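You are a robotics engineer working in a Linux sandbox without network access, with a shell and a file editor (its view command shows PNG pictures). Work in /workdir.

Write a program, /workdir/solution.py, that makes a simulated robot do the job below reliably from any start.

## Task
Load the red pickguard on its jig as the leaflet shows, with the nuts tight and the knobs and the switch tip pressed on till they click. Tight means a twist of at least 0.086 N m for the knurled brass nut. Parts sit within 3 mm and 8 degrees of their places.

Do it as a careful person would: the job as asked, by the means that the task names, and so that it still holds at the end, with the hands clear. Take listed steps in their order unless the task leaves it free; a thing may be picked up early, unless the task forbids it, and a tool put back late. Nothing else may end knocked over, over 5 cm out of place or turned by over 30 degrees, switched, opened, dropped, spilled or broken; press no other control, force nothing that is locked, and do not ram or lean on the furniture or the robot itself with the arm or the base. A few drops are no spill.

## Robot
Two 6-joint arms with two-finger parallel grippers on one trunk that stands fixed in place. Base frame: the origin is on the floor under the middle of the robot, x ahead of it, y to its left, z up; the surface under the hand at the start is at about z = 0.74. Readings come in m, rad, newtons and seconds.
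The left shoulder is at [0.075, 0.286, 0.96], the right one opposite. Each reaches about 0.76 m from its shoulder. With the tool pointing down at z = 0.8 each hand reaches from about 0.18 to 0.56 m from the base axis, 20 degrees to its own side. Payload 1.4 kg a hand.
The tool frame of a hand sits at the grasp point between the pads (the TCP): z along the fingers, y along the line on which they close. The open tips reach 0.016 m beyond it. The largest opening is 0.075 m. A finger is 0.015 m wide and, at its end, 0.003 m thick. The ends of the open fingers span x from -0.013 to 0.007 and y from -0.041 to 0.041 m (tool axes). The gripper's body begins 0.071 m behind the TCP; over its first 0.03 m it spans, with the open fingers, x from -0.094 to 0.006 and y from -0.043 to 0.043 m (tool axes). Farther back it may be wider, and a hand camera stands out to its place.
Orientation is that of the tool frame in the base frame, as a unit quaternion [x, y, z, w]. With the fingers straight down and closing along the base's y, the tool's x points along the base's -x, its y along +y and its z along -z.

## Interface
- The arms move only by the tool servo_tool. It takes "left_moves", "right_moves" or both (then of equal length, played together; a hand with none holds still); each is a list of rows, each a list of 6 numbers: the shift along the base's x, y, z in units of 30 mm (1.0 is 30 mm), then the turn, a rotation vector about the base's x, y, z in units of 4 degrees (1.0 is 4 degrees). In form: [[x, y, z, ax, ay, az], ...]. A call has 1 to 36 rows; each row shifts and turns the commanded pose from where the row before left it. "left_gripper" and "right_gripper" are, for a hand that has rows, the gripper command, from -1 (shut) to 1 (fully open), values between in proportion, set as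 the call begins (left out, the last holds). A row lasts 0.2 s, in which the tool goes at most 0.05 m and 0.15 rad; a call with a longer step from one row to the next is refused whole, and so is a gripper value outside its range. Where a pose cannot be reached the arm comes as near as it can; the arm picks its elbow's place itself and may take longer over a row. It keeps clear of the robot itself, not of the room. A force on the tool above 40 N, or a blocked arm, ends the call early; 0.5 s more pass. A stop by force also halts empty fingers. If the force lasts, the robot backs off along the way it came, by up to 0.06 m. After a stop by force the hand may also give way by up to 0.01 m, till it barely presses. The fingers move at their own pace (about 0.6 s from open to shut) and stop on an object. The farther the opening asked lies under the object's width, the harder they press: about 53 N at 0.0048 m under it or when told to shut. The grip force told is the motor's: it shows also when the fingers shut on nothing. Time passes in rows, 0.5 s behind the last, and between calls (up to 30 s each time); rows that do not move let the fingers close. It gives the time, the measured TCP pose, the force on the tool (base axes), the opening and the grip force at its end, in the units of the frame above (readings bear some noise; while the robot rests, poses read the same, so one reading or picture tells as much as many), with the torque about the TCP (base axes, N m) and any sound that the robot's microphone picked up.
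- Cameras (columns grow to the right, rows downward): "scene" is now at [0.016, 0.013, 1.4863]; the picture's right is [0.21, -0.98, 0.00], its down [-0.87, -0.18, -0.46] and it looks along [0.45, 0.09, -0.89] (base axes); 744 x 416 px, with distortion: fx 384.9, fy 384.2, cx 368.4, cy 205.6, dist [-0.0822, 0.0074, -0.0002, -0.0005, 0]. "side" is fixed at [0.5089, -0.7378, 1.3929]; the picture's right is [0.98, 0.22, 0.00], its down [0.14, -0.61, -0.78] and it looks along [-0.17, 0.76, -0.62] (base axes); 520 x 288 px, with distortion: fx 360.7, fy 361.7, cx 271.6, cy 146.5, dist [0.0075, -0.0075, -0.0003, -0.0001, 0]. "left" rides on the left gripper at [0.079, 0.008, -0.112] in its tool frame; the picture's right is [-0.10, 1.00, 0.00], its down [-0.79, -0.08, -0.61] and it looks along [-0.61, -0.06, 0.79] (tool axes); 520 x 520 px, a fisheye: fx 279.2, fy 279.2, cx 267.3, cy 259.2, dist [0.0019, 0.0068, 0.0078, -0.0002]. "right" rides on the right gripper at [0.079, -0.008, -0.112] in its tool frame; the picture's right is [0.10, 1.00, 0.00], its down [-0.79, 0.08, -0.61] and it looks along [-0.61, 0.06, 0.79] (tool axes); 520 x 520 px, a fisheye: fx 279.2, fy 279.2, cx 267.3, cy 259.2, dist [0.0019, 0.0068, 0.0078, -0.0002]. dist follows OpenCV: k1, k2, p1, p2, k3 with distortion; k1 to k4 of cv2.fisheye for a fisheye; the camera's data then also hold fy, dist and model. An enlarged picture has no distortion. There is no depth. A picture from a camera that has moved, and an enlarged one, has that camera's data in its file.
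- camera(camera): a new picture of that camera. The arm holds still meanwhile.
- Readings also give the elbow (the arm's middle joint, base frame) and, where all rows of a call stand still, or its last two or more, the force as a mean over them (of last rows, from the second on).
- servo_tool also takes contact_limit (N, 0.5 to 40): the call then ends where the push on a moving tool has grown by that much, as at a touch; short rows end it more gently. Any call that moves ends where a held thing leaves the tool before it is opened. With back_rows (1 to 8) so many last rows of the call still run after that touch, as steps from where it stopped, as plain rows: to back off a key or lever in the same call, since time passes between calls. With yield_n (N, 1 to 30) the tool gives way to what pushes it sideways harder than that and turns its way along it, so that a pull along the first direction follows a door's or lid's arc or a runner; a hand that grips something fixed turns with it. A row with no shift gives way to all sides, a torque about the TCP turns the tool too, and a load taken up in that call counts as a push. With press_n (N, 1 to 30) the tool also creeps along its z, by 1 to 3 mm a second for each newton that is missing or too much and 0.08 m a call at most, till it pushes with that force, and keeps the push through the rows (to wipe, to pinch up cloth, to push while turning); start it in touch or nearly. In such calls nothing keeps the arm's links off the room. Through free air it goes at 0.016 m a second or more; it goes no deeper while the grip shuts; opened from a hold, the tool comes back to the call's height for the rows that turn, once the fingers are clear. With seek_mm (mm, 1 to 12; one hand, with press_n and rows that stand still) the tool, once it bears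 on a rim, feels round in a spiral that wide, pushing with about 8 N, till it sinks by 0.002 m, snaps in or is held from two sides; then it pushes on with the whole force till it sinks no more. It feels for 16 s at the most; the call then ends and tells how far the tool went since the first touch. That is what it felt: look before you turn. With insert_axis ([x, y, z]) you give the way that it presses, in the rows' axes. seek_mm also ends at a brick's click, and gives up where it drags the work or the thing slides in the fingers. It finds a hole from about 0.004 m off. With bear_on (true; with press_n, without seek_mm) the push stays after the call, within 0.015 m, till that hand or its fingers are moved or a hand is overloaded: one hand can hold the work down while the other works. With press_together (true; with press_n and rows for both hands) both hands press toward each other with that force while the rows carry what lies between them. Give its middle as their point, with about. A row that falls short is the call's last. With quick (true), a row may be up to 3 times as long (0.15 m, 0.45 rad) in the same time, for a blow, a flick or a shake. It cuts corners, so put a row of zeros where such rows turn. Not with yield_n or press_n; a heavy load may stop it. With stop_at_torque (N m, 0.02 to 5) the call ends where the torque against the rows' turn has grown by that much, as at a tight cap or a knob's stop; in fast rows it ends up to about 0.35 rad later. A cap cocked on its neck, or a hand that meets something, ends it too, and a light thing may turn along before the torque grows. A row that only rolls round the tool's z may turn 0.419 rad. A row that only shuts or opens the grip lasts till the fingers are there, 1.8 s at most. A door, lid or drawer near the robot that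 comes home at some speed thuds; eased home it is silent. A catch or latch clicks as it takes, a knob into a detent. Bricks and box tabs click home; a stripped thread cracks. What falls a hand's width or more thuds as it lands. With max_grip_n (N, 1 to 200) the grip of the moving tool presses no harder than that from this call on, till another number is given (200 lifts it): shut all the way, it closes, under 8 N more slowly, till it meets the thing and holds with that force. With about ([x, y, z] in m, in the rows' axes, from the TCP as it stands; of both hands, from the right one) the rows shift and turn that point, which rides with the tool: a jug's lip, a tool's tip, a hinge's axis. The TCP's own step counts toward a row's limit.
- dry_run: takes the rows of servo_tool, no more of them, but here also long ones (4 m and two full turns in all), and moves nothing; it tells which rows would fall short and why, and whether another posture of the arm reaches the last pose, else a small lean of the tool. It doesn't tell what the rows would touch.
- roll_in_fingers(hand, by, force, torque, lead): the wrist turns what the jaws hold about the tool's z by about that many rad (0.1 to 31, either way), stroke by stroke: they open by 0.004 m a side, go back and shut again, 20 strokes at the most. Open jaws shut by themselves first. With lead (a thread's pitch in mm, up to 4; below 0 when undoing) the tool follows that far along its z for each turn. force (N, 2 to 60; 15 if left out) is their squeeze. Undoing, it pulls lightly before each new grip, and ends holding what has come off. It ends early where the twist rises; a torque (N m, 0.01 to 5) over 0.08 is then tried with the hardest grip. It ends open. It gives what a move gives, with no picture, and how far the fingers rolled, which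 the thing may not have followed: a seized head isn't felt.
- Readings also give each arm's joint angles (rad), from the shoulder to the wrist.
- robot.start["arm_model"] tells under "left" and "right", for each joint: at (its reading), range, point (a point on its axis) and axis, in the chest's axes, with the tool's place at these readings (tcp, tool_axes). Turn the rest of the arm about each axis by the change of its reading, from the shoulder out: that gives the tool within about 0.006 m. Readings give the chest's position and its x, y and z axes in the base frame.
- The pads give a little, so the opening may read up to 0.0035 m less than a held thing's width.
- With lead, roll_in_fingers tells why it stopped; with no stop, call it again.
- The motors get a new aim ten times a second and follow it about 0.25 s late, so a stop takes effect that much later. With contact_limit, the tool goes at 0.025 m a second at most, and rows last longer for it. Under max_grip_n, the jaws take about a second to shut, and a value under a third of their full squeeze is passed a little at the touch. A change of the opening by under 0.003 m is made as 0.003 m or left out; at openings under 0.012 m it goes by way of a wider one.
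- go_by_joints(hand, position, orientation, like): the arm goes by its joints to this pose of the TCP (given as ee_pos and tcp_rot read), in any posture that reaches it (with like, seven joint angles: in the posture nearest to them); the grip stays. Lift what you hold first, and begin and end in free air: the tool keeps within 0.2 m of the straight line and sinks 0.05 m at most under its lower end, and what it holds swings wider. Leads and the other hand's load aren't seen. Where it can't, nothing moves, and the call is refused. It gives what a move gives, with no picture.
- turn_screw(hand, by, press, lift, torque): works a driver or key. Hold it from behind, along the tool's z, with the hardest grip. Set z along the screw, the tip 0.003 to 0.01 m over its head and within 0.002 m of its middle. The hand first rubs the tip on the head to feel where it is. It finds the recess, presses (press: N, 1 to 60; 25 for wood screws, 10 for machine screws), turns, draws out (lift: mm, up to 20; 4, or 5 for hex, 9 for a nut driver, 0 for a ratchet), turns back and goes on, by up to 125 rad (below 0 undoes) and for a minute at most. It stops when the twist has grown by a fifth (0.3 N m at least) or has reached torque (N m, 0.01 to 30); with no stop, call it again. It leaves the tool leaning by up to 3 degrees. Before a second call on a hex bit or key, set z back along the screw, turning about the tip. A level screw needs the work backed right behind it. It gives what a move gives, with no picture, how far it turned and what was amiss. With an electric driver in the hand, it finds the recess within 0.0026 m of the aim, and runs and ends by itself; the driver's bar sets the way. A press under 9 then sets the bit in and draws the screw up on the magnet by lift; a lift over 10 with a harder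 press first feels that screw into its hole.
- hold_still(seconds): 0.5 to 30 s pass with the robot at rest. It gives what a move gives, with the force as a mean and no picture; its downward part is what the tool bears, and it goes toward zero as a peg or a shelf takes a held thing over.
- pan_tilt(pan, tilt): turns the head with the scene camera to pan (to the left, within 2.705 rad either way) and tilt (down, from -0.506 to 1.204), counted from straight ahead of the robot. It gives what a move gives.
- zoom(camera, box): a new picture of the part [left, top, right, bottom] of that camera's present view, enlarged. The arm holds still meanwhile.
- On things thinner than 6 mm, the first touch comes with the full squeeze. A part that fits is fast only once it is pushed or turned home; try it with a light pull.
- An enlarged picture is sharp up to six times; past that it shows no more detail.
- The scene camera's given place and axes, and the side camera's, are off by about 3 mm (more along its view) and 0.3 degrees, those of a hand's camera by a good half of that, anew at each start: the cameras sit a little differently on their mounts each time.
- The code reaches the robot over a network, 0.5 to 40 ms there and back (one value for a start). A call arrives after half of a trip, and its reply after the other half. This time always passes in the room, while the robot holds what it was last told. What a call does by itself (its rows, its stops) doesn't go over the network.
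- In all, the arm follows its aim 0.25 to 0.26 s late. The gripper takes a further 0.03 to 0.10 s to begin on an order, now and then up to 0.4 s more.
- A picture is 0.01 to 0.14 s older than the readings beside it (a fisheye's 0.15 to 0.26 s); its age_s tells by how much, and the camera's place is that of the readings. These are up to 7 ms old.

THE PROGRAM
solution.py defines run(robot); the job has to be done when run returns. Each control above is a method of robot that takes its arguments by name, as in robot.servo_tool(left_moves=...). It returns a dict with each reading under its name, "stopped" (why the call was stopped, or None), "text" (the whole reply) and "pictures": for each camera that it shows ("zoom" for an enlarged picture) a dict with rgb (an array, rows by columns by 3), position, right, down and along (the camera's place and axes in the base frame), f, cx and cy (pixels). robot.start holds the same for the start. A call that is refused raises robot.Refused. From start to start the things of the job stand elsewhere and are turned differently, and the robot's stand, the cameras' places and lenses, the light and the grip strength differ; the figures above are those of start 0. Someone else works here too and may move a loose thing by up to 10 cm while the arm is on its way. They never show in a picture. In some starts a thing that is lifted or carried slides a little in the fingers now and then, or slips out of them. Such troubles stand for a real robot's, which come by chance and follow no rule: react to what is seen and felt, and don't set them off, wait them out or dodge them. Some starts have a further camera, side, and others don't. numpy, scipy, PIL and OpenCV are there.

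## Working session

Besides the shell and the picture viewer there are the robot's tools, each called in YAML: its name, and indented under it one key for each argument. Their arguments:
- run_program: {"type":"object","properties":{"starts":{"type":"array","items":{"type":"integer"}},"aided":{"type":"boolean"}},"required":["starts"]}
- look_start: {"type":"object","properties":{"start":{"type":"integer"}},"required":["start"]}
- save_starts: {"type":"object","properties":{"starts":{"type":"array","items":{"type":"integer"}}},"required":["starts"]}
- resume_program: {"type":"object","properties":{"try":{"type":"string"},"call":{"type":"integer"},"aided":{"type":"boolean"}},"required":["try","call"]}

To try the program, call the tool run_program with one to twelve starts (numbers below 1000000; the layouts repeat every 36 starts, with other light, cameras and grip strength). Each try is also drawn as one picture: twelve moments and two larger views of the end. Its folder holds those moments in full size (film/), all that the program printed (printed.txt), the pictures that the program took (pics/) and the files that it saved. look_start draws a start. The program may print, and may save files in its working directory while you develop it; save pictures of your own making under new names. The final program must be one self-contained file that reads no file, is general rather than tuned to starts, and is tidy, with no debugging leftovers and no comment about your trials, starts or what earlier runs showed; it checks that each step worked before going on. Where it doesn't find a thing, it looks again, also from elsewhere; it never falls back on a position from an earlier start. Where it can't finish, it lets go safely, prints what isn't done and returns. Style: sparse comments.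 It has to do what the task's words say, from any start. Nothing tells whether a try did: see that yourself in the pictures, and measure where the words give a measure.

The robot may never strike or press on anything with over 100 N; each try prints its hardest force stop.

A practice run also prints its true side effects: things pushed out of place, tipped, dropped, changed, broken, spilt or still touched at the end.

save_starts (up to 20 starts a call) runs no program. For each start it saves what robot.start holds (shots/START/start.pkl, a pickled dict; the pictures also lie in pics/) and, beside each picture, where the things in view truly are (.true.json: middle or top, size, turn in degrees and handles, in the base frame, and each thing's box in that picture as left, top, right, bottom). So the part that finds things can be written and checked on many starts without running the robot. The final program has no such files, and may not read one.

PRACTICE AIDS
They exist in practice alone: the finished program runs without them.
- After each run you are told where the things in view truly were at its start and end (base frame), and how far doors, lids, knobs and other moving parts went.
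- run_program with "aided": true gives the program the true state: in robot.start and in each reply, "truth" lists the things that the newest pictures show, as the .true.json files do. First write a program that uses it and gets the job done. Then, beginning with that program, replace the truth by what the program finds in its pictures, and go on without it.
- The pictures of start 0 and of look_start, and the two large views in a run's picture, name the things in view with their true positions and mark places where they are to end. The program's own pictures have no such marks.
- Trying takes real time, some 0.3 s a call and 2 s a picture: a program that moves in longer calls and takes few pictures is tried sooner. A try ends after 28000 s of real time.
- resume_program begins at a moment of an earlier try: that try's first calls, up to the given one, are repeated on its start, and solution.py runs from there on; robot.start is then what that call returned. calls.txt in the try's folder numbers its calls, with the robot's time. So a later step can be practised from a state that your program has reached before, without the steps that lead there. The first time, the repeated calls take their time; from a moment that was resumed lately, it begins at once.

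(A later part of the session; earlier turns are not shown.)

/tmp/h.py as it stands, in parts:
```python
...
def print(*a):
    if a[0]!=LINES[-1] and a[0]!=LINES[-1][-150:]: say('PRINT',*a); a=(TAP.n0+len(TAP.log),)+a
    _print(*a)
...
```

run_program:
  starts: [26,27,28,29,30,31,32,33,34,35]

```text
start 26: the program crashed; ended at 2011 s after 1492 calls; force stops 0; side effects: guard knob0 is still touched; picture: runs/049_start26/film.png
truly, at the start (base frame, m): red pickguard middle [0.52, 0.429, 0.763], turned -90.0 degrees; bare single coil middle [0.586, 0.01, 0.749], turned -109.0 degrees; cream coil cover middle [0.557, -0.143, 0.749], turned -112.0 degrees; new potentiometer middle [0.343, 0.277, 0.758], turned -75.0 degrees; bare single coil middle [0.454, -0.017, 0.749], turned 87.0 degrees; cream coil cover middle [0.774, -0.131, 0.749], turned 150.0 degrees; new potentiometer middle [0.405, 0.01, 0.758], turned -28.0 degrees; bare single coil middle [0.505, 0.003, 0.749], turned -76.0 degrees; cream coil cover middle [0.476, -0.173, 0.749], turned 0.0 degrees; new potentiometer middle [0.698, -0.072, 0.758], turned 121.0 degrees; green blade switch middle [0.339, 0.485, 0.763], turned -178.0 degrees; knurled brass nut middle [0.345, 0.197, 0.742], turned -129.0 degrees; chrome dome knob middle [0.649, 0.016, 0.749], turned -83.0 degrees; knurled brass nut middle [0.313, 0.052, 0.742], turned 3.0 degrees; chrome dome knob middle [0.441, -0.106, 0.749], turned 59.0 degrees; knurled brass nut middle [0.401, -0.133, 0.742], turned -17.0 degrees
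truly, at the end (base frame, m): red pickguard middle [0.522, 0.184, 0.777], turned -90.0 degrees; bare single coil middle [0.485, 0.219, 0.771], turned -101.0 degrees; cream coil cover middle [0.545, 0.219, 0.774], turned -91.0 degrees; new potentiometer middle [0.485, 0.142, 0.78], turned -89.0 degrees; bare single coil middle [0.605, 0.219, 0.771], turned 89.0 degrees; cream coil cover middle [0.485, 0.219, 0.774], turned 80.0 degrees; new potentiometer middle [0.44, 0.133, 0.78], turned -92.0 degrees; bare single coil middle [0.545, 0.219, 0.771], turned -91.0 degrees; cream coil cover middle [0.605, 0.219, 0.774], turned 89.0 degrees; new potentiometer middle [0.405, 0.107, 0.78], turned -93.0 degrees; green blade switch middle [0.537, 0.127, 0.769], turned -140.0 degrees; knurled brass nut middle [0.44, 0.136, 0.781], turned 115.0 degrees; chrome dome knob middle [0.4, 0.109, 0.81], turned -158.0 degrees; knurled brass nut middle [0.485, 0.146, 0.781], turned 85.0 degrees; chrome dome knob middle [0.485, 0.146, 0.793], turned 42.0 degrees; knurled brass nut middle [0.406, 0.11, 0.781], turned 110.0 degrees
Traceback (most recent call last):
  File "solution.py", line 2570, in run
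    _run(_Timed(robot))
    ~~~~^^^^^^^^^^^^^^^
  File "solution.py", line 2549, in run
    job.work()
    ~~~~~~~~^^
  File "solution.py", line 2535, in work
    self.do(step)
    ~~~~~~~^^^^^^
  File "solution.py", line 2476, in do
    self.mount(leg.arm, step, leg.goal)
    ~~~~~~~~~~^^^^^^^^^^^^^^^^^^^^^^^^^
  File "solution.py", line 2413, in mount
    self.insert(arm, step)
    ~~~~~~~~~~~^^^^^^^^^^^
  File "solution.py", line 2254, in insert
    lowered = self.gauge(arm, goal, radius, lowered)
  File "solution.py", line 2225, in gauge
    if arm.touch(rim, self.hold):
       ~~~~~~~~~^^^^^^^^^^^^^^^^
  File "solution.py", line 1140, in touch
    self.feel(shifted(goal, [0, 0, heights[-1] - goal[2, 3]]), hold, 0.0, 0.001, 1)
    ~~~~~~~~~^^^^^^^^^^^^^^^^^^^^^^^^^^^^^^^^^^^^^^^^^^^^^^^^^^^^^^^^^^^^^^^^^^^^^^
  File "solution.py", line 1133, in feel
    self.step(change, 0.9)
    ~~~~~~~~~^^^^^^^^^^^^^
  File "solution.py", line 1086, in step
    self.send([np.where(way, self.q, self.rest) + change + way * 0.9 * self.friction(self.q) + self.bias + self.lead])
    ~~~~~~~~~^^^^^^^^^^^^^^^^^^^^^^^^^^^^^^^^^^^^^^^^^^^^^^^^^^^^^^^^^^^^^^^^^^^^^^^^^^^^^^^^^^^^^^^^^^^^^^^^^^^^^^^^^
  File "solution.py", line 1054, in send
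    reply = self.read(self.robot.servo_tool(**{self.side + "_moves": rows[i:i + 36]}, **options))
                      ^^^^^^^^^^^^^^^^^^^^^
  File "solution.py", line 2565, in __getattr__
    raise _Cut()
<run_path>._Cut

During handling of the above exception, another exception occurred:

Traceback (most recent call last):
  File "solution.py", line 2572, in run
    raise RuntimeError("cut off by the practice time limit")
RuntimeError: cut off by the practice time limit

start 27: the program ran to its end; ended at 911 s after 693 calls; force stops 0; side effects: none; picture: runs/049_start27/film.png
truly, at the start (base frame, m): red pickguard middle [0.391, 0.355, 0.763], turned -93.0 degrees; bare single coil middle [0.496, -0.112, 0.749], turned -87.0 degrees; cream coil cover middle [0.55, -0.223, 0.749], turned 169.0 degrees; new potentiometer middle [0.186, 0.136, 0.758], turned -97.0 degrees; bare single coil middle [0.304, -0.189, 0.749], turned -9.0 degrees; cream coil cover middle [0.433, -0.226, 0.749], turned 164.0 degrees; new potentiometer middle [0.441, -0.082, 0.758], turned 63.0 degrees; bare single coil middle [0.374, -0.089, 0.749], turned -95.0 degrees; cream coil cover middle [0.372, -0.22, 0.749], turned -90.0 degrees; new potentiometer middle [0.323, -0.118, 0.758], turned 85.0 degrees; green blade switch middle [0.19, 0.237, 0.763], turned -95.0 degrees; knurled brass nut middle [0.425, -0.177, 0.742], turned 12.0 degrees; chrome dome knob middle [0.278, -0.065, 0.749], turned 17.0 degrees; knurled brass nut middle [0.544, -0.176, 0.742], turned 147.0 degrees; chrome dome knob middle [0.231, -0.268, 0.749], turned -60.0 degrees; knurled brass nut middle [0.442, -0.135, 0.742], turned 105.0 degrees
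truly, at the end (base frame, m): red pickguard middle [0.373, 0.083, 0.777], turned -90.0 degrees; bare single coil middle [0.335, 0.118, 0.771], turned -101.0 degrees; cream coil cover middle [0.336, 0.118, 0.774], turned -100.0 degrees; new potentiometer middle [0.335, 0.042, 0.78], turned -91.0 degrees; bare single coil middle [0.455, 0.119, 0.771], turned 90.0 degrees; cream coil cover middle [0.396, 0.119, 0.774], turned -90.0 degrees; new potentiometer middle [0.255, 0.006, 0.78], turned -92.0 degrees; bare single coil middle [0.396, 0.119, 0.771], turned -90.0 degrees; cream coil cover middle [0.456, 0.118, 0.774], turned -90.0 degrees; new potentiometer middle [0.29, 0.032, 0.78], turned -92.0 degrees; green blade switch middle [0.387, 0.027, 0.769], turned -140.0 degrees; knurled brass nut middle [0.425, -0.177, 0.742], turned 12.0 degrees; chrome dome knob middle [0.278, -0.065, 0.749], turned 17.0 degrees; knurled brass nut middle [0.544, -0.176, 0.742], turned 147.0 degrees; chrome dome knob middle [0.231, -0.268, 0.749], turned -60.0 degrees; knurled brass nut middle [0.477, -0.195, 0.742], turned 108.0 degrees
Trouble: the left arm was stopped
Trouble: the pickguard does not sit in its place
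Trouble: the fingers don't get round the pickguard
Trouble: the pickguard is out of reach
Trouble: the pickguard is out of reach
Trouble: the pickguard is out of reach
Trouble: the pickguard is out of reach
Stopped: the pickguard is out of reach
Not done: pickguard, nut, nut, nut, knob, knob, knob, switch tip

start 28: the program crashed; ended at 1914 s after 1379 calls; force stops 0; side effects: guard nut1 is still touched; picture: runs/049_start28/film.png
truly, at the start (base frame, m): red pickguard middle [0.417, 0.253, 0.763], turned -91.0 degrees; bare single coil middle [0.555, -0.191, 0.749], turned -1.0 degrees; cream coil cover middle [0.503, -0.087, 0.749], turned 176.0 degrees; new potentiometer middle [0.343, -0.181, 0.758], turned 161.0 degrees; bare single coil middle [0.593, -0.305, 0.749], turned 70.0 degrees; cream coil cover middle [0.376, -0.306, 0.749], turned -91.0 degrees; new potentiometer middle [0.492, -0.145, 0.758], turned -50.0 degrees; bare single coil middle [0.426, -0.146, 0.749], turned 112.0 degrees; cream coil cover middle [0.315, -0.333, 0.749], turned -18.0 degrees; new potentiometer middle [0.43, -0.341, 0.758], turned -123.0 degrees; green blade switch middle [0.242, 0.339, 0.763], turned 126.0 degrees; knurled brass nut middle [0.233, -0.051, 0.742], turned -34.0 degrees; chrome dome knob middle [0.339, -0.113, 0.749], turned -166.0 degrees; knurled brass nut middle [0.226, -0.219, 0.742], turned -61.0 degrees; chrome dome knob middle [0.24, -0.326, 0.749], turned -62.0 degrees; knurled brass nut middle [0.324, -0.262, 0.742], turned 52.0 degrees
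truly, at the end (base frame, m): red pickguard middle [0.423, 0.033, 0.777], turned -91.0 degrees; bare single coil middle [0.445, 0.069, 0.771], turned 89.0 degrees; cream coil cover middle [0.385, 0.069, 0.774], turned -100.0 degrees; new potentiometer middle [0.385, -0.007, 0.78], turned -94.0 degrees; bare single coil middle [0.385, 0.069, 0.771], turned 80.0 degrees; cream coil cover middle [0.445, 0.069, 0.774], turned -91.0 degrees; new potentiometer middle [0.305, -0.043, 0.78], turned -92.0 degrees; bare single coil middle [0.505, 0.069, 0.771], turned 89.0 degrees; cream coil cover middle [0.505, 0.068, 0.774], turned -91.0 degrees; new potentiometer middle [0.34, -0.017, 0.78], turned -93.0 degrees; green blade switch middle [0.437, -0.024, 0.769], turned 40.0 degrees; knurled brass nut middle [0.386, -0.004, 0.781], turned 5.0 degrees; chrome dome knob middle [0.339, -0.113, 0.749], turned -166.0 degrees; knurled brass nut middle [0.305, -0.039, 0.781], turned 21.0 degrees; chrome dome knob middle [0.24, -0.326, 0.749], turned -62.0 degrees; knurled brass nut middle [0.34, -0.014, 0.781], turned -155.0 degrees
Trouble: the coil is not where it was
Trouble: the fingers don't get round the cover
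Trouble: the nut is not where it was
Traceback (most recent call last):
  File "solution.py", line 2570, in run
    _run(_Timed(robot))
    ~~~~^^^^^^^^^^^^^^^
  File "solution.py", line 2549, in run
    job.work()
    ~~~~~~~~^^
  File "solution.py", line 2535, in work
    self.do(step)
    ~~~~~~~^^^^^^
  File "solution.py", line 2476, in do
    self.mount(leg.arm, step, leg.goal)
    ~~~~~~~~~~^^^^^^^^^^^^^^^^^^^^^^^^^
  File "solution.py", line 2417, in mount
    if not self.tighten(thing):
           ~~~~~~~~~~~~^^^^^^^
  File "solution.py", line 2351, in tighten
    if not arm.swing(turned(T, -i * angle / parts, axis), axis, -angle / parts, 4.0):
           ~~~~~~~~~^^^^^^^^^^^^^^^^^^^^^^^^^^^^^^^^^^^^^^^^^^^^^^^^^^^^^^^^^^^^^^^^
  File "solution.py", line 1156, in swing
    return self.bear(path, force, apply(inv(T), axis))
           ~~~~~~~~~^^^^^^^^^^^^^^^^^^^^^^^^^^^^^^^^^^
  File "solution.py", line 1149, in bear
    return self.follow(path, [jacobian(self.side, q, point)[2] * -f / STIFFNESS for q, f in zip(path, forces)], still)
           ~~~~~~~~~~~^^^^^^^^^^^^^^^^^^^^^^^^^^^^^^^^^^^^^^^^^^^^^^^^^^^^^^^^^^^^^^^^^^^^^^^^^^^^^^^^^^^^^^^^^^^^^^^^
  File "solution.py", line 1072, in follow
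    done = self.send(aims, still, **options)
  File "solution.py", line 1054, in send
    reply = self.read(self.robot.servo_tool(**{self.side + "_moves": rows[i:i + 36]}, **options))
                      ^^^^^^^^^^^^^^^^^^^^^
  File "solution.py", line 2565, in __getattr__
    raise _Cut()
<run_path>._Cut

During handling of the above exception, another exception occurred:

Traceback (most recent call last):
  File "solution.py", line 2572, in run
    raise RuntimeError("cut off by the practice time limit")
RuntimeError: cut off by the practice time limit

start 29: the program crashed; ended at 2089 s after 1351 calls; force stops 0; side effects: guard nut1 is still touched; picture: runs/049_start29/film.png
truly, at the start (base frame, m): red pickguard middle [0.427, 0.361, 0.763], turned -86.0 degrees; bare single coil middle [0.528, -0.071, 0.749], turned 79.0 degrees; cream coil cover middle [0.703, -0.221, 0.749], turned -18.0 degrees; new potentiometer middle [0.199, 0.161, 0.758], turned -115.0 degrees; bare single coil middle [0.594, -0.205, 0.749], turned 142.0 degrees; cream coil cover middle [0.439, -0.27, 0.749], turned -93.0 degrees; new potentiometer middle [0.291, -0.288, 0.758], turned -178.0 degrees; bare single coil middle [0.386, -0.119, 0.749], turned -135.0 degrees; cream coil cover middle [0.35, -0.268, 0.749], turned -114.0 degrees; new potentiometer middle [0.24, 0.025, 0.758], turned -109.0 degrees; green blade switch middle [0.247, 0.436, 0.763], turned -106.0 degrees; knurled brass nut middle [0.309, -0.094, 0.742], turned -169.0 degrees; chrome dome knob middle [0.474, -0.1, 0.749], turned 131.0 degrees; knurled brass nut middle [0.25, -0.114, 0.756], turned -87.0 degrees; chrome dome knob middle [0.308, -0.132, 0.749], turned -80.0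 degrees; chrome dome knob middle [0.211, -0.15, 0.749], turned 178.0 degrees
truly, at the end (base frame, m): red pickguard middle [0.422, 0.083, 0.777], turned -90.0 degrees; bare single coil middle [0.445, 0.119, 0.771], turned 89.0 degrees; new potentiometer middle [0.385, 0.043, 0.78], turned -94.0 degrees; bare single coil middle [0.385, 0.119, 0.771], turned -100.0 degrees; cream coil cover middle [0.445, 0.119, 0.774], turned 90.0 degrees; new potentiometer middle [0.305, 0.007, 0.78], turned -93.0 degrees; bare single coil middle [0.505, 0.118, 0.771], turned -91.0 degrees; cream coil cover middle [0.505, 0.118, 0.774], turned -91.0 degrees; new potentiometer middle [0.34, 0.033, 0.78], turned -94.0 degrees; green blade switch middle [0.437, 0.026, 0.769], turned -140.0 degrees; knurled brass nut middle [0.386, 0.046, 0.781], turned 152.0 degrees; chrome dome knob middle [0.474, -0.1, 0.749], turned 131.0 degrees; knurled brass nut middle [0.305, 0.01, 0.785], turned 59.0 degrees; chrome dome knob middle [0.308, -0.132, 0.749], turned -80.0 degrees; knurled brass nut middle [0.341, 0.036, 0.781], turned -102.0 degrees; chrome dome knob middle [0.211, -0.15, 0.749], turned 178.0 degrees
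Trouble: the cover is not where it was
Trouble: the fingers did not close on the cover
Trouble: the nut is not where it was
Trouble: the nut is not where it was
Trouble: the nut is not to be found
Trouble: the nut is not where it was
Trouble: the nut is not where it was
Trouble: the nut is not where it was
Traceback (most recent call last):
  File "solution.py", line 2570, in run
    _run(_Timed(robot))
    ~~~~^^^^^^^^^^^^^^^
  File "solution.py", line 2549, in run
    job.work()
    ~~~~~~~~^^
  File "solution.py", line 2535, in work
    self.do(step)
    ~~~~~~~^^^^^^
  File "solution.py", line 2476, in do
    self.mount(leg.arm, step, leg.goal)
    ~~~~~~~~~~^^^^^^^^^^^^^^^^^^^^^^^^^
  File "solution.py", line 2416, in mount
    self.start_nut(arm)
    ~~~~~~~~~~~~~~^^^^^
  File "solution.py", line 2312, in start_nut
    self.let_go(arm)
    ~~~~~~~~~~~^^^^^
  File "solution.py", line 2127, in let_go
    arm.relax()
    ~~~~~~~~~^^
  File "solution.py", line 1173, in relax
    self.follow([self.q])
    ~~~~~~~~~~~^^^^^^^^^^
  File "solution.py", line 1072, in follow
    done = self.send(aims, still, **options)
  File "solution.py", line 1054, in send
    reply = self.read(self.robot.servo_tool(**{self.side + "_moves": rows[i:i + 36]}, **options))
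                      ^^^^^^^^^^^^^^^^^^^^^
  File "solution.py", line 2565, in __getattr__
    raise _Cut()
<run_path>._Cut

During handling of the above exception, another exception occurred:

Traceback (most recent call last):
  File "solution.py", line 2572, in run
    raise RuntimeError("cut off by the practice time limit")
RuntimeError: cut off by the practice time limit

start 30: the program crashed; ended at 1796 s after 1316 calls; force stops 0; side effects: guard knob1 is still touched; picture: runs/049_start30/film.png
truly, at the start (base frame, m): red pickguard middle [0.482, 0.285, 0.763], turned -94.0 degrees; bare single coil middle [0.58, -0.232, 0.749], turned 108.0 degrees; cream coil cover middle [0.392, -0.247, 0.749], turned -119.0 degrees; new potentiometer middle [0.287, -0.062, 0.758], turned 94.0 degrees; bare single coil middle [0.53, -0.155, 0.749], turned -90.0 degrees; cream coil cover middle [0.399, -0.341, 0.749], turned 144.0 degrees; new potentiometer middle [0.606, -0.153, 0.758], turned -10.0 degrees; bare single coil middle [0.389, -0.144, 0.749], turned 177.0 degrees; cream coil cover middle [0.484, -0.281, 0.749], turned 152.0 degrees; new potentiometer middle [0.265, 0.046, 0.758], turned -5.0 degrees; green blade switch middle [0.284, 0.379, 0.763], turned 74.0 degrees; knurled brass nut middle [0.416, -0.103, 0.742], turned 67.0 degrees; chrome dome knob middle [0.755, -0.164, 0.749], turned 71.0 degrees; chrome dome knob middle [0.254, -0.211, 0.749], turned 157.0 degrees; knurled brass nut middle [0.582, -0.109, 0.742], turned -156.0 degrees; chrome dome knob middle [0.309, -0.331, 0.749], turned 7.0 degrees
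truly, at the end (base frame, m): red pickguard middle [0.472, 0.034, 0.777], turned -90.0 degrees; bare single coil middle [0.435, 0.069, 0.771], turned -101.0 degrees; cream coil cover middle [0.555, 0.069, 0.774], turned 90.0 degrees; new potentiometer middle [0.39, -0.017, 0.78], turned -94.0 degrees; bare single coil middle [0.495, 0.069, 0.771], turned -90.0 degrees; cream coil cover middle [0.495, 0.069, 0.774], turned -90.0 degrees; new potentiometer middle [0.355, -0.043, 0.78], turned -93.0 degrees; bare single coil middle [0.555, 0.069, 0.771], turned 89.0 degrees; cream coil cover middle [0.435, 0.069, 0.774], turned -100.0 degrees; new potentiometer middle [0.435, -0.007, 0.78], turned -90.0 degrees; green blade switch middle [0.487, -0.023, 0.769], turned 40.0 degrees; knurled brass nut middle [0.435, -0.004, 0.781], turned 164.0 degrees; chrome dome knob middle [0.755, -0.164, 0.749], turned 71.0 degrees; knurled brass nut middle [0.391, -0.014, 0.781], turned 60.0 degrees; chrome dome knob middle [0.43, -0.006, 0.808], turned -174.0 degrees; knurled brass nut middle [0.355, -0.04, 0.781], turned -160.0 degrees
Traceback (most recent call last):
  File "solution.py", line 2570, in run
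    _run(_Timed(robot))
    ~~~~^^^^^^^^^^^^^^^
  File "solution.py", line 2549, in run
    job.work()
    ~~~~~~~~^^
  File "solution.py", line 2535, in work
    self.do(step)
    ~~~~~~~^^^^^^
  File "solution.py", line 2476, in do
    self.mount(leg.arm, step, leg.goal)
    ~~~~~~~~~~^^^^^^^^^^^^^^^^^^^^^^^^^
  File "solution.py", line 2413, in mount
    self.insert(arm, step)
    ~~~~~~~~~~~^^^^^^^^^^^
  File "solution.py", line 2254, in insert
    lowered = self.gauge(arm, goal, radius, lowered)
  File "solution.py", line 2225, in gauge
    if arm.touch(rim, self.hold):
       ~~~~~~~~~^^^^^^^^^^^^^^^^
  File "solution.py", line 1140, in touch
    self.feel(shifted(goal, [0, 0, heights[-1] - goal[2, 3]]), hold, 0.0, 0.001, 1)
    ~~~~~~~~~^^^^^^^^^^^^^^^^^^^^^^^^^^^^^^^^^^^^^^^^^^^^^^^^^^^^^^^^^^^^^^^^^^^^^^
  File "solution.py", line 1133, in feel
    self.step(change, 0.9)
    ~~~~~~~~~^^^^^^^^^^^^^
  File "solution.py", line 1086, in step
    self.send([np.where(way, self.q, self.rest) + change + way * 0.9 * self.friction(self.q) + self.bias + self.lead])
    ~~~~~~~~~^^^^^^^^^^^^^^^^^^^^^^^^^^^^^^^^^^^^^^^^^^^^^^^^^^^^^^^^^^^^^^^^^^^^^^^^^^^^^^^^^^^^^^^^^^^^^^^^^^^^^^^^^
  File "solution.py", line 1054, in send
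    reply = self.read(self.robot.servo_tool(**{self.side + "_moves": rows[i:i + 36]}, **options))
                      ^^^^^^^^^^^^^^^^^^^^^
  File "solution.py", line 2565, in __getattr__
    raise _Cut()
<run_path>._Cut

During handling of the above exception, another exception occurred:

Traceback (most recent call last):
  File "solution.py", line 2572, in run
    raise RuntimeError("cut off by the practice time limit")
RuntimeError: cut off by the practice time limit

start 31: the program crashed; ended at 1805 s after 1306 calls; force stops 0; side effects: guard nut2 is still touched; picture: runs/049_start31/film.png
truly, at the start (base frame, m): red pickguard middle [0.442, 0.253, 0.763], turned -89.0 degrees; bare single coil middle [0.578, -0.17, 0.749], turned -100.0 degrees; cream coil cover middle [0.572, -0.327, 0.749], turned 162.0 degrees; new potentiometer middle [0.363, -0.331, 0.758], turned 126.0 degrees; bare single coil middle [0.467, -0.171, 0.749], turned -65.0 degrees; cream coil cover middle [0.293, -0.054, 0.749], turned 83.0 degrees; new potentiometer middle [0.528, -0.249, 0.758], turned -59.0 degrees; bare single coil middle [0.392, -0.162, 0.749], turned 84.0 degrees; cream coil cover middle [0.475, -0.307, 0.749], turned -80.0 degrees; new potentiometer middle [0.635, -0.267, 0.758], turned 87.0 degrees; green blade switch middle [0.296, 0.38, 0.763], turned -180.0 degrees; knurled brass nut middle [0.301, 0.099, 0.742], turned -161.0 degrees; chrome dome knob middle [0.53, -0.172, 0.749], turned 102.0 degrees; knurled brass nut middle [0.35, -0.138, 0.742], turned 131.0 degrees; chrome dome knob middle [0.391, -0.244, 0.749], turned 3.0 degrees; knurled brass nut middle [0.351, -0.28, 0.742], turned 141.0 degrees
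truly, at the end (base frame, m): red pickguard middle [0.472, 0.035, 0.777], turned -90.0 degrees; bare single coil middle [0.435, 0.069, 0.771], turned -100.0 degrees; cream coil cover middle [0.435, 0.069, 0.774], turned -100.0 degrees; new potentiometer middle [0.435, -0.007, 0.78], turned -91.0 degrees; bare single coil middle [0.495, 0.069, 0.771], turned 90.0 degrees; cream coil cover middle [0.555, 0.07, 0.774], turned -90.0 degrees; new potentiometer middle [0.39, -0.017, 0.78], turned -93.0 degrees; bare single coil middle [0.555, 0.069, 0.771], turned 89.0 degrees; cream coil cover middle [0.495, 0.069, 0.774], turned 90.0 degrees; new potentiometer middle [0.355, -0.043, 0.78], turned -94.0 degrees; green blade switch middle [0.487, -0.023, 0.769], turned 40.0 degrees; knurled brass nut middle [0.435, -0.004, 0.781], turned 4.0 degrees; chrome dome knob middle [0.53, -0.172, 0.749], turned 102.0 degrees; knurled brass nut middle [0.39, -0.014, 0.781], turned 141.0 degrees; chrome dome knob middle [0.391, -0.244, 0.749], turned 3.0 degrees; knurled brass nut middle [0.356, -0.04, 0.782], turned 68.0 degrees
Trouble: the pot is not where it was
Trouble: the left arm was stopped
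Traceback (most recent call last):
  File "solution.py", line 2570, in run
    _run(_Timed(robot))
    ~~~~^^^^^^^^^^^^^^^
  File "solution.py", line 2549, in run
    job.work()
    ~~~~~~~~^^
  File "solution.py", line 2535, in work
    self.do(step)
    ~~~~~~~^^^^^^
  File "solution.py", line 2476, in do
    self.mount(leg.arm, step, leg.goal)
    ~~~~~~~~~~^^^^^^^^^^^^^^^^^^^^^^^^^
  File "solution.py", line 2417, in mount
    if not self.tighten(thing):
           ~~~~~~~~~~~~^^^^^^^
  File "solution.py", line 2351, in tighten
    if not arm.swing(turned(T, -i * angle / parts, axis), axis, -angle / parts, 4.0):
           ~~~~~~~~~^^^^^^^^^^^^^^^^^^^^^^^^^^^^^^^^^^^^^^^^^^^^^^^^^^^^^^^^^^^^^^^^
  File "solution.py", line 1156, in swing
    return self.bear(path, force, apply(inv(T), axis))
           ~~~~~~~~~^^^^^^^^^^^^^^^^^^^^^^^^^^^^^^^^^^
  File "solution.py", line 1149, in bear
    return self.follow(path, [jacobian(self.side, q, point)[2] * -f / STIFFNESS for q, f in zip(path, forces)], still)
           ~~~~~~~~~~~^^^^^^^^^^^^^^^^^^^^^^^^^^^^^^^^^^^^^^^^^^^^^^^^^^^^^^^^^^^^^^^^^^^^^^^^^^^^^^^^^^^^^^^^^^^^^^^^
  File "solution.py", line 1072, in follow
    done = self.send(aims, still, **options)
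  File "solution.py", line 1054, in send
    reply = self.read(self.robot.servo_tool(**{self.side + "_moves": rows[i:i + 36]}, **options))
                      ^^^^^^^^^^^^^^^^^^^^^
  File "solution.py", line 2565, in __getattr__
    raise _Cut()
<run_path>._Cut

During handling of the above exception, another exception occurred:

Traceback (most recent call last):
  File "solution.py", line 2572, in run
    raise RuntimeError("cut off by the practice time limit")
RuntimeError: cut off by the practice time limit

start 32: the program crashed; ended at 1977 s after 1431 calls; force stops 0; side effects: none; picture: runs/049_start32/film.png
truly, at the start (base frame, m): red pickguard middle [0.476, 0.311, 0.763], turned -94.0 degrees; bare single coil middle [0.577, -0.087, 0.749], turned -79.0 degrees; cream coil cover middle [0.562, -0.281, 0.749], turned -140.0 degrees; new potentiometer middle [0.443, -0.206, 0.758], turned -74.0 degrees; bare single coil middle [0.697, -0.251, 0.749], turned -104.0 degrees; cream coil cover middle [0.506, -0.065, 0.749], turned -80.0 degrees; new potentiometer middle [0.294, -0.019, 0.758], turned 102.0 degrees; bare single coil middle [0.461, -0.098, 0.749], turned -85.0 degrees; cream coil cover middle [0.693, -0.175, 0.749], turned 14.0 degrees; new potentiometer middle [0.35, -0.115, 0.758], turned -90.0 degrees; green blade switch middle [0.28, 0.288, 0.763], turned -101.0 degrees; knurled brass nut middle [0.294, -0.278, 0.742], turned 129.0 degrees; chrome dome knob middle [0.402, -0.146, 0.749], turned 156.0 degrees; knurled brass nut middle [0.49, -0.285, 0.742], turned -158.0 degrees; chrome dome knob middle [0.548, -0.209, 0.749], turned -93.0 degrees; knurled brass nut middle [0.393, -0.084, 0.742], turned 113.0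 degrees
truly, at the end (base frame, m): red pickguard middle [0.472, 0.085, 0.777], turned -90.0 degrees; bare single coil middle [0.495, 0.119, 0.771], turned -91.0 degrees; cream coil cover middle [0.495, 0.119, 0.774], turned -90.0 degrees; new potentiometer middle [0.355, 0.007, 0.78], turned -93.0 degrees; bare single coil middle [0.435, 0.119, 0.771], turned -101.0 degrees; cream coil cover middle [0.555, 0.119, 0.774], turned -90.0 degrees; new potentiometer middle [0.435, 0.043, 0.78], turned -92.0 degrees; bare single coil middle [0.555, 0.119, 0.771], turned -91.0 degrees; cream coil cover middle [0.435, 0.119, 0.774], turned 80.0 degrees; new potentiometer middle [0.39, 0.032, 0.78], turned -91.0 degrees; green blade switch middle [0.487, 0.027, 0.769], turned 40.0 degrees; knurled brass nut middle [0.435, 0.046, 0.781], turned -144.0 degrees; chrome dome knob middle [0.39, 0.036, 0.793], turned 170.0 degrees; knurled brass nut middle [0.355, 0.01, 0.781], turned -133.0 degrees; chrome dome knob middle [0.355, 0.01, 0.793], turned -63.0 degrees; knurled brass nut middle [0.39, 0.036, 0.781], turned 29.0 degrees
Traceback (most recent call last):
  File "solution.py", line 2570, in run
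    _run(_Timed(robot))
    ~~~~^^^^^^^^^^^^^^^
  File "solution.py", line 2549, in run
    job.work()
    ~~~~~~~~^^
  File "solution.py", line 2535, in work
    self.do(step)
    ~~~~~~~^^^^^^
  File "solution.py", line 2474, in do
    self.carry_over(leg)
    ~~~~~~~~~~~~~~~^^^^^
  File "solution.py", line 2166, in carry_over
    self.inspect(thing, 0.014 if leg.cost < 1 else 0.025)
    ~~~~~~~~~~~~^^^^^^^^^^^^^^^^^^^^^^^^^^^^^^^^^^^^^^^^^
  File "solution.py", line 1923, in inspect
    if arm := self.go_over(point):
              ~~~~~~~~~~~~^^^^^^^
  File "solution.py", line 1764, in go_over
    self.travel(arm, T, FULL_OPENING)
    ~~~~~~~~~~~^^^^^^^^^^^^^^^^^^^^^^
  File "solution.py", line 1609, in travel
    arm.resync()
    ~~~~~~~~~~^^
  File "solution.py", line 1032, in resync
    self.read(self.robot.go_by_joints(hand=self.side, position=aim[:3, 3].tolist(),
              ^^^^^^^^^^^^^^^^^^^^^^^
  File "solution.py", line 2565, in __getattr__
    raise _Cut()
<run_path>._Cut

During handling of the above exception, another exception occurred:

Traceback (most recent call last):
  File "solution.py", line 2572, in run
    raise RuntimeError("cut off by the practice time limit")
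RuntimeError: cut off by the practice time limit

start 33: the program crashed; ended at 1995 s after 1462 calls; force stops 0; side effects: none; picture: runs/049_start33/film.png
truly, at the start (base frame, m): red pickguard middle [0.392, 0.356, 0.763], turned -94.0 degrees; bare single coil middle [0.498, -0.124, 0.749], turned 129.0 degrees; cream coil cover middle [0.605, -0.185, 0.749], turned 107.0 degrees; new potentiometer middle [0.442, -0.038, 0.758], turned -174.0 degrees; bare single coil middle [0.721, -0.181, 0.749], turned 176.0 degrees; cream coil cover middle [0.522, -0.222, 0.749], turned -115.0 degrees; new potentiometer middle [0.333, -0.246, 0.758], turned 95.0 degrees; bare single coil middle [0.37, -0.104, 0.749], turned -95.0 degrees; cream coil cover middle [0.383, -0.221, 0.749], turned 79.0 degrees; new potentiometer middle [0.252, 0.082, 0.758], turned -179.0 degrees; green blade switch middle [0.285, 0.21, 0.763], turned 173.0 degrees; knurled brass nut middle [0.243, -0.001, 0.742], turned 141.0 degrees; chrome dome knob middle [0.304, -0.104, 0.749], turned 4.0 degrees; knurled brass nut middle [0.298, -0.06, 0.742], turned 112.0 degrees; chrome dome knob middle [0.267, -0.281, 0.749], turned -111.0 degrees; knurled brass nut middle [0.425, -0.214, 0.742], turned -147.0 degrees
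truly, at the end (base frame, m): red pickguard middle [0.422, 0.083, 0.777], turned -90.0 degrees; bare single coil middle [0.445, 0.119, 0.771], turned -90.0 degrees; cream coil cover middle [0.385, 0.119, 0.774], turned 79.0 degrees; new potentiometer middle [0.305, 0.007, 0.78], turned -94.0 degrees; cream coil cover middle [0.445, 0.118, 0.774], turned -91.0 degrees; new potentiometer middle [0.34, 0.033, 0.78], turned -93.0 degrees; bare single coil middle [0.505, 0.118, 0.771], turned -91.0 degrees; cream coil cover middle [0.505, 0.118, 0.774], turned 89.0 degrees; new potentiometer middle [0.385, 0.043, 0.78], turned -92.0 degrees; green blade switch middle [0.437, 0.026, 0.769], turned -140.0 degrees; knurled brass nut middle [0.385, 0.046, 0.781], turned 95.0 degrees; chrome dome knob middle [0.34, 0.036, 0.793], turned -84.0 degrees; knurled brass nut middle [0.34, 0.036, 0.781], turned -174.0 degrees; chrome dome knob middle [0.385, 0.046, 0.793], turned 159.0 degrees; knurled brass nut middle [0.306, 0.01, 0.781], turned 6.0 degrees; chrome dome knob middle [0.306, 0.01, 0.793], turned 30.0 degrees
Trouble: the cover is not where it was
Traceback (most recent call last):
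  File "solution.py", line 2570, in run
    _run(_Timed(robot))
    ~~~~^^^^^^^^^^^^^^^
  File "solution.py", line 2549, in run
    job.work()
    ~~~~~~~~^^
  File "solution.py", line 2535, in work
    self.do(step)
    ~~~~~~~^^^^^^
  File "solution.py", line 2472, in do
    elif self.pick(leg, thing):
         ~~~~~~~~~^^^^^^^^^^^^
  File "solution.py", line 2102, in pick
    if self.grasp(leg, thing):
       ~~~~~~~~~~^^^^^^^^^^^^
  File "solution.py", line 2058, in grasp
    self.travel(arm, hovering(thing.pose @ leg.grasp), gape(leg.width))
    ~~~~~~~~~~~^^^^^^^^^^^^^^^^^^^^^^^^^^^^^^^^^^^^^^^^^^^^^^^^^^^^^^^^
  File "solution.py", line 1609, in travel
    arm.resync()
    ~~~~~~~~~~^^
  File "solution.py", line 1032, in resync
    self.read(self.robot.go_by_joints(hand=self.side, position=aim[:3, 3].tolist(),
              ^^^^^^^^^^^^^^^^^^^^^^^
  File "solution.py", line 2565, in __getattr__
    raise _Cut()
<run_path>._Cut

During handling of the above exception, another exception occurred:

Traceback (most recent call last):
  File "solution.py", line 2572, in run
    raise RuntimeError("cut off by the practice time limit")
RuntimeError: cut off by the practice time limit

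start 34: the program crashed; ended at 1993 s after 1496 calls; force stops 0; side effects: guard plate is still touched; guard nut1 is still touched; picture: runs/049_start34/film.png
truly, at the start (base frame, m): red pickguard middle [0.528, 0.258, 0.763], turned -89.0 degrees; bare single coil middle [0.626, -0.165, 0.749], turned -95.0 degrees; cream coil cover middle [0.587, -0.204, 0.749], turned -91.0 degrees; new potentiometer middle [0.41, -0.137, 0.758], turned 136.0 degrees; bare single coil middle [0.534, -0.19, 0.749], turned -78.0 degrees; cream coil cover middle [0.656, -0.312, 0.749], turned -65.0 degrees; new potentiometer middle [0.34, -0.054, 0.758], turned -154.0 degrees; bare single coil middle [0.71, -0.211, 0.749], turned -1.0 degrees; cream coil cover middle [0.475, -0.341, 0.749], turned -40.0 degrees; new potentiometer middle [0.466, -0.162, 0.758], turned 164.0 degrees; green blade switch middle [0.354, 0.217, 0.763], turned -119.0 degrees; knurled brass nut middle [0.345, 0.04, 0.742], turned -157.0 degrees; chrome dome knob middle [0.42, -0.223, 0.749], turned 51.0 degrees; knurled brass nut middle [0.506, -0.091, 0.742], turned 158.0 degrees; chrome dome knob middle [0.795, -0.22, 0.749], turned 136.0 degrees; knurled brass nut middle [0.47, -0.229, 0.742], turned -163.0 degrees
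truly, at the end (base frame, m): red pickguard middle [0.522, 0.034, 0.777], turned -90.0 degrees; bare single coil middle [0.545, 0.069, 0.771], turned -91.0 degrees; cream coil cover middle [0.545, 0.069, 0.774], turned 89.0 degrees; new potentiometer middle [0.44, -0.017, 0.78], turned -94.0 degrees; bare single coil middle [0.605, 0.068, 0.771], turned -91.0 degrees; cream coil cover middle [0.485, 0.069, 0.774], turned -100.0 degrees; new potentiometer middle [0.485, -0.007, 0.78], turned -94.0 degrees; bare single coil middle [0.485, 0.069, 0.771], turned 80.0 degrees; cream coil cover middle [0.606, 0.068, 0.774], turned -91.0 degrees; new potentiometer middle [0.405, -0.043, 0.78], turned -94.0 degrees; green blade switch middle [0.537, -0.023, 0.769], turned -140.0 degrees; knurled brass nut middle [0.486, -0.004, 0.781], turned -159.0 degrees; chrome dome knob middle [0.42, -0.223, 0.749], turned 51.0 degrees; knurled brass nut middle [0.405, -0.04, 0.784], turned -168.0 degrees; chrome dome knob middle [0.795, -0.22, 0.749], turned 136.0 degrees; knurled brass nut middle [0.441, -0.014, 0.781], turned -41.0 degrees
Trouble: the right arm was stopped on its way
Trouble: the right arm was stopped
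Trouble: the nut is not where it was
Traceback (most recent call last):
  File "solution.py", line 2570, in run
    _run(_Timed(robot))
    ~~~~^^^^^^^^^^^^^^^
  File "solution.py", line 2549, in run
    job.work()
    ~~~~~~~~^^
  File "solution.py", line 2535, in work
    self.do(step)
    ~~~~~~~^^^^^^
  File "solution.py", line 2476, in do
    self.mount(leg.arm, step, leg.goal)
    ~~~~~~~~~~^^^^^^^^^^^^^^^^^^^^^^^^^
  File "solution.py", line 2417, in mount
    if not self.tighten(thing):
           ~~~~~~~~~~~~^^^^^^^
  File "solution.py", line 2358, in tighten
    arm.relax()
    ~~~~~~~~~^^
  File "solution.py", line 1173, in relax
    self.follow([self.q])
    ~~~~~~~~~~~^^^^^^^^^^
  File "solution.py", line 1072, in follow
    done = self.send(aims, still, **options)
  File "solution.py", line 1054, in send
    reply = self.read(self.robot.servo_tool(**{self.side + "_moves": rows[i:i + 36]}, **options))
                      ^^^^^^^^^^^^^^^^^^^^^
  File "solution.py", line 2565, in __getattr__
    raise _Cut()
<run_path>._Cut

During handling of the above exception, another exception occurred:

Traceback (most recent call last):
  File "solution.py", line 2572, in run
    raise RuntimeError("cut off by the practice time limit")
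RuntimeError: cut off by the practice time limit

start 35: the program crashed; ended at 1946 s after 1403 calls; force stops 0; side effects: none; picture: runs/049_start35/film.png
truly, at the start (base frame, m): red pickguard middle [0.472, 0.332, 0.763], turned -90.0 degrees; bare single coil middle [0.619, -0.07, 0.749], turned 89.0 degrees; cream coil cover middle [0.619, -0.269, 0.749], turned 20.0 degrees; new potentiometer middle [0.434, -0.059, 0.758], turned -115.0 degrees; bare single coil middle [0.511, -0.085, 0.749], turned -90.0 degrees; cream coil cover middle [0.527, -0.207, 0.749], turned 67.0 degrees; new potentiometer middle [0.283, 0.077, 0.758], turned -67.0 degrees; bare single coil middle [0.427, -0.136, 0.749], turned -92.0 degrees; cream coil cover middle [0.436, -0.233, 0.749], turned -107.0 degrees; new potentiometer middle [0.295, -0.256, 0.758], turned -167.0 degrees; green blade switch middle [0.284, 0.309, 0.763], turned 20.0 degrees; knurled brass nut middle [0.378, -0.196, 0.742], turned 49.0 degrees; chrome dome knob middle [0.374, -0.074, 0.749], turned -71.0 degrees; knurled brass nut middle [0.297, -0.029, 0.742], turned -148.0 degrees; chrome dome knob middle [0.541, -0.289, 0.749], turned 42.0 degrees; knurled brass nut middle [0.279, -0.08, 0.742], turned -162.0 degrees
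truly, at the end (base frame, m): red pickguard middle [0.473, 0.084, 0.777], turned -90.0 degrees; bare single coil middle [0.435, 0.119, 0.771], turned 79.0 degrees; cream coil cover middle [0.435, 0.119, 0.774], turned 80.0 degrees; new potentiometer middle [0.355, 0.007, 0.78], turned -92.0 degrees; bare single coil middle [0.495, 0.12, 0.771], turned -90.0 degrees; cream coil cover middle [0.495, 0.119, 0.774], turned 89.0 degrees; new potentiometer middle [0.435, 0.042, 0.78], turned -89.0 degrees; bare single coil middle [0.555, 0.119, 0.771], turned -90.0 degrees; cream coil cover middle [0.555, 0.119, 0.774], turned -90.0 degrees; new potentiometer middle [0.39, 0.033, 0.78], turned -91.0 degrees; green blade switch middle [0.488, 0.027, 0.769], turned -140.0 degrees; knurled brass nut middle [0.355, 0.01, 0.781], turned -153.0 degrees; chrome dome knob middle [0.39, 0.036, 0.793], turned -162.0 degrees; knurled brass nut middle [0.39, 0.036, 0.781], turned -77.0 degrees; chrome dome knob middle [0.541, -0.289, 0.749], turned 42.0 degrees; knurled brass nut middle [0.435, 0.046, 0.781], turned 110.0 degrees
Trouble: the left arm was stopped
Traceback (most recent call last):
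  File "solution.py", line 2570, in run
    _run(_Timed(robot))
    ~~~~^^^^^^^^^^^^^^^
  File "solution.py", line 2549, in run
    job.work()
    ~~~~~~~~^^
  File "solution.py", line 2535, in work
    self.do(step)
    ~~~~~~~^^^^^^
  File "solution.py", line 2472, in do
    elif self.pick(leg, thing):
         ~~~~~~~~~^^^^^^^^^^^^
  File "solution.py", line 2102, in pick
    if self.grasp(leg, thing):
       ~~~~~~~~~~^^^^^^^^^^^^
  File "solution.py", line 2058, in grasp
    self.travel(arm, hovering(thing.pose @ leg.grasp), gape(leg.width))
    ~~~~~~~~~~~^^^^^^^^^^^^^^^^^^^^^^^^^^^^^^^^^^^^^^^^^^^^^^^^^^^^^^^^
  File "solution.py", line 1617, in travel
    if not arm.follow(path, still=3, **({} if opening is None else arm.grip_options(opening))):
           ~~~~~~~~~~^^^^^^^^^^^^^^^^^^^^^^^^^^^^^^^^^^^^^^^^^^^^^^^^^^^^^^^^^^^^^^^^^^^^^^^^^
  File "solution.py", line 1072, in follow
    done = self.send(aims, still, **options)
  File "solution.py", line 1054, in send
    reply = self.read(self.robot.servo_tool(**{self.side + "_moves": rows[i:i + 36]}, **options))
                      ^^^^^^^^^^^^^^^^^^^^^
  File "solution.py", line 2565, in __getattr__
    raise _Cut()
<run_path>._Cut

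During handling of the above exception, another exception occurred:

Traceback (most recent call last):
  File "solution.py", line 2572, in run
    raise RuntimeError("cut off by the practice time limit")
RuntimeError: cut off by the practice time limit
```

```bash
cd /workdir/dev; cp bak/final_clean.py ../solution.py; cd ..; python -c "import solution; print('import ok')"; grep -c "_Cut\|harness\|open(" solution.py; tail -12 solution.py; grep -n "#" solution.py | cut -c1-150 | head -40; grep -n "def do\b" -A32 solution.py; grep -n "def work" -A22 solution.py
```

```text
import ok
0
        self.park()


def run(robot):
    job = Job(robot)
    try:
        job.work()
        print("Done: the pickguard is loaded.")
    except Exception as failure:
        print("Stopped:", failure)
        job.withdraw()
        print("Not done:", ", ".join(step.kind.name for step in STEPS[max(len(job.mounted) - 1, 0):]) or "parking the arm")
77:# Joint values used here: base yaw, shoulder, elbow, wrist pitch, wrist lean, wrist roll.
531:# A grip: directions of closing in degrees, width, height of the fingertips, and places on the part, in mm.
532:# From a cost of 1 on it only serves to fetch a part that can't be taken otherwise.
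534:# A kind's colour is in tones against the jig's wood.
535:# A part that lies is a kind of its own, which a quarter turn makes the upright one.
954:# Calibration: joint offsets, the root's displacement, the camera's displacement, sag for each N m.
1240:# The elbow's bend under which the arm follows badly.
1328:    # The pickguard's horn needs a hand that leans, so that the pads lie on its straight edges.
1335:                # Leaning back, the heels of the pads would catch a pot's body.
1540:# From the jig's middle: the bench's corners, and where other people's things and the wall stand, with their heights.
1546:# Each step: kind, where on the jig, and in mm the height of its base when home and where it first touches.
1554:# How far the arm's readings go on after a light touch.
1556:# How far aside a round part is set to rest on the rim of its place.
1558:# Where a part is tried in turn, in mm away from the camera and aside.
1561:# How far the pickguard may sink when it slides in the fingers.
1873:            # After a failure it has just been seen from above, and a neighbour's box may hide it from here.
1912:            # Only a pot or the switch rests askew with nothing to lean on.
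2155:        # Something that has been moved may be in the way right under the hand.
2198:            # What can't be got at again and again may have been mistaken for the part.
2261:            # A part that rested on the rim but seemed lower is that much nearer to the camera than it looks.
2493:                # It has left the fingers a little way back.
2454:    def do(self, step):
2455-        seat = self.jig.pose @ flat_pose(step.spot[0] * MM, step.spot[1] * MM, step.seat * MM, np.radians(step.spot[2]))
2456-        done, handled = len(self.mounted), self.started
2457-        if self.started:
2458-            self.resume(step)
2459-        for _ in range(14):
2460-            if len(self.mounted) > done:
2461-                return
2462-            parts = sorted((thing for thing in self.loose if thing.name == step.kind.name),
2463-                           key=lambda thing: (thing is not handled, thing.pose[0, 3]))
2464-            if not parts:
2465-                raise Failed("the %s is not to be found" % step.kind.name)
2466-            plans = ((thing, self.plan(thing, step, seat)) for thing in parts)
2467-            thing, leg = next((pair for pair in plans if pair[1]), (parts[0], None))
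2468-            if thing is not handled and thing.kind is not GUARD and (self.failures or thing.unsure):
2469-                self.inspect(thing)
2470-            elif leg is None:
2471-                self.make_way(thing, step, seat)
2472-            elif self.pick(leg, thing):
2473-                if thing.kind.upright or not leg.final:
2474-                    self.carry_over(leg)
2475-                else:
2476-                    self.mount(leg.arm, step, leg.goal)
2477-            handled = thing
2478-        if len(self.mounted) == done:
2479-            raise Failed("the %s can't be brought to the jig" % step.kind.name)
2480-
2481-    def free_hand(self):
2482-        """Puts down what the hand still holds, and takes the hand up."""
2483-        arm, thing = self.active, self.load
2484-        if arm is None:
2485-            return
2486-        slipped = arm.width < 0.004 or "left the tool" in str(arm.stop)
2528:    def work(self):
2529-        self.prepare()
2530-        while len(self.mounted) <= len(STEPS):
2531-            step = STEPS[len(self.mounted) - 1]
2532-            try:
2533-                if self.failures:
2534-                    self.recover(step.kind.name)
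2535-                self.do(step)
2536-                self.failures = self.arms[0].wary = self.arms[1].wary = 0
2537-                self.lifted = False
2538-            except (Failed, self.robot.Refused, ValueError) as failure:
2539-                print("Trouble:", failure)
2540-                self.failures += 1
2541-                if self.failures > 6:
2542-                    raise
2543-        self.park()
2544-
2545-
2546-def run(robot):
2547-    job = Job(robot)
2548-    try:
2549-        job.work()
2550-        print("Done: the pickguard is loaded.")
```

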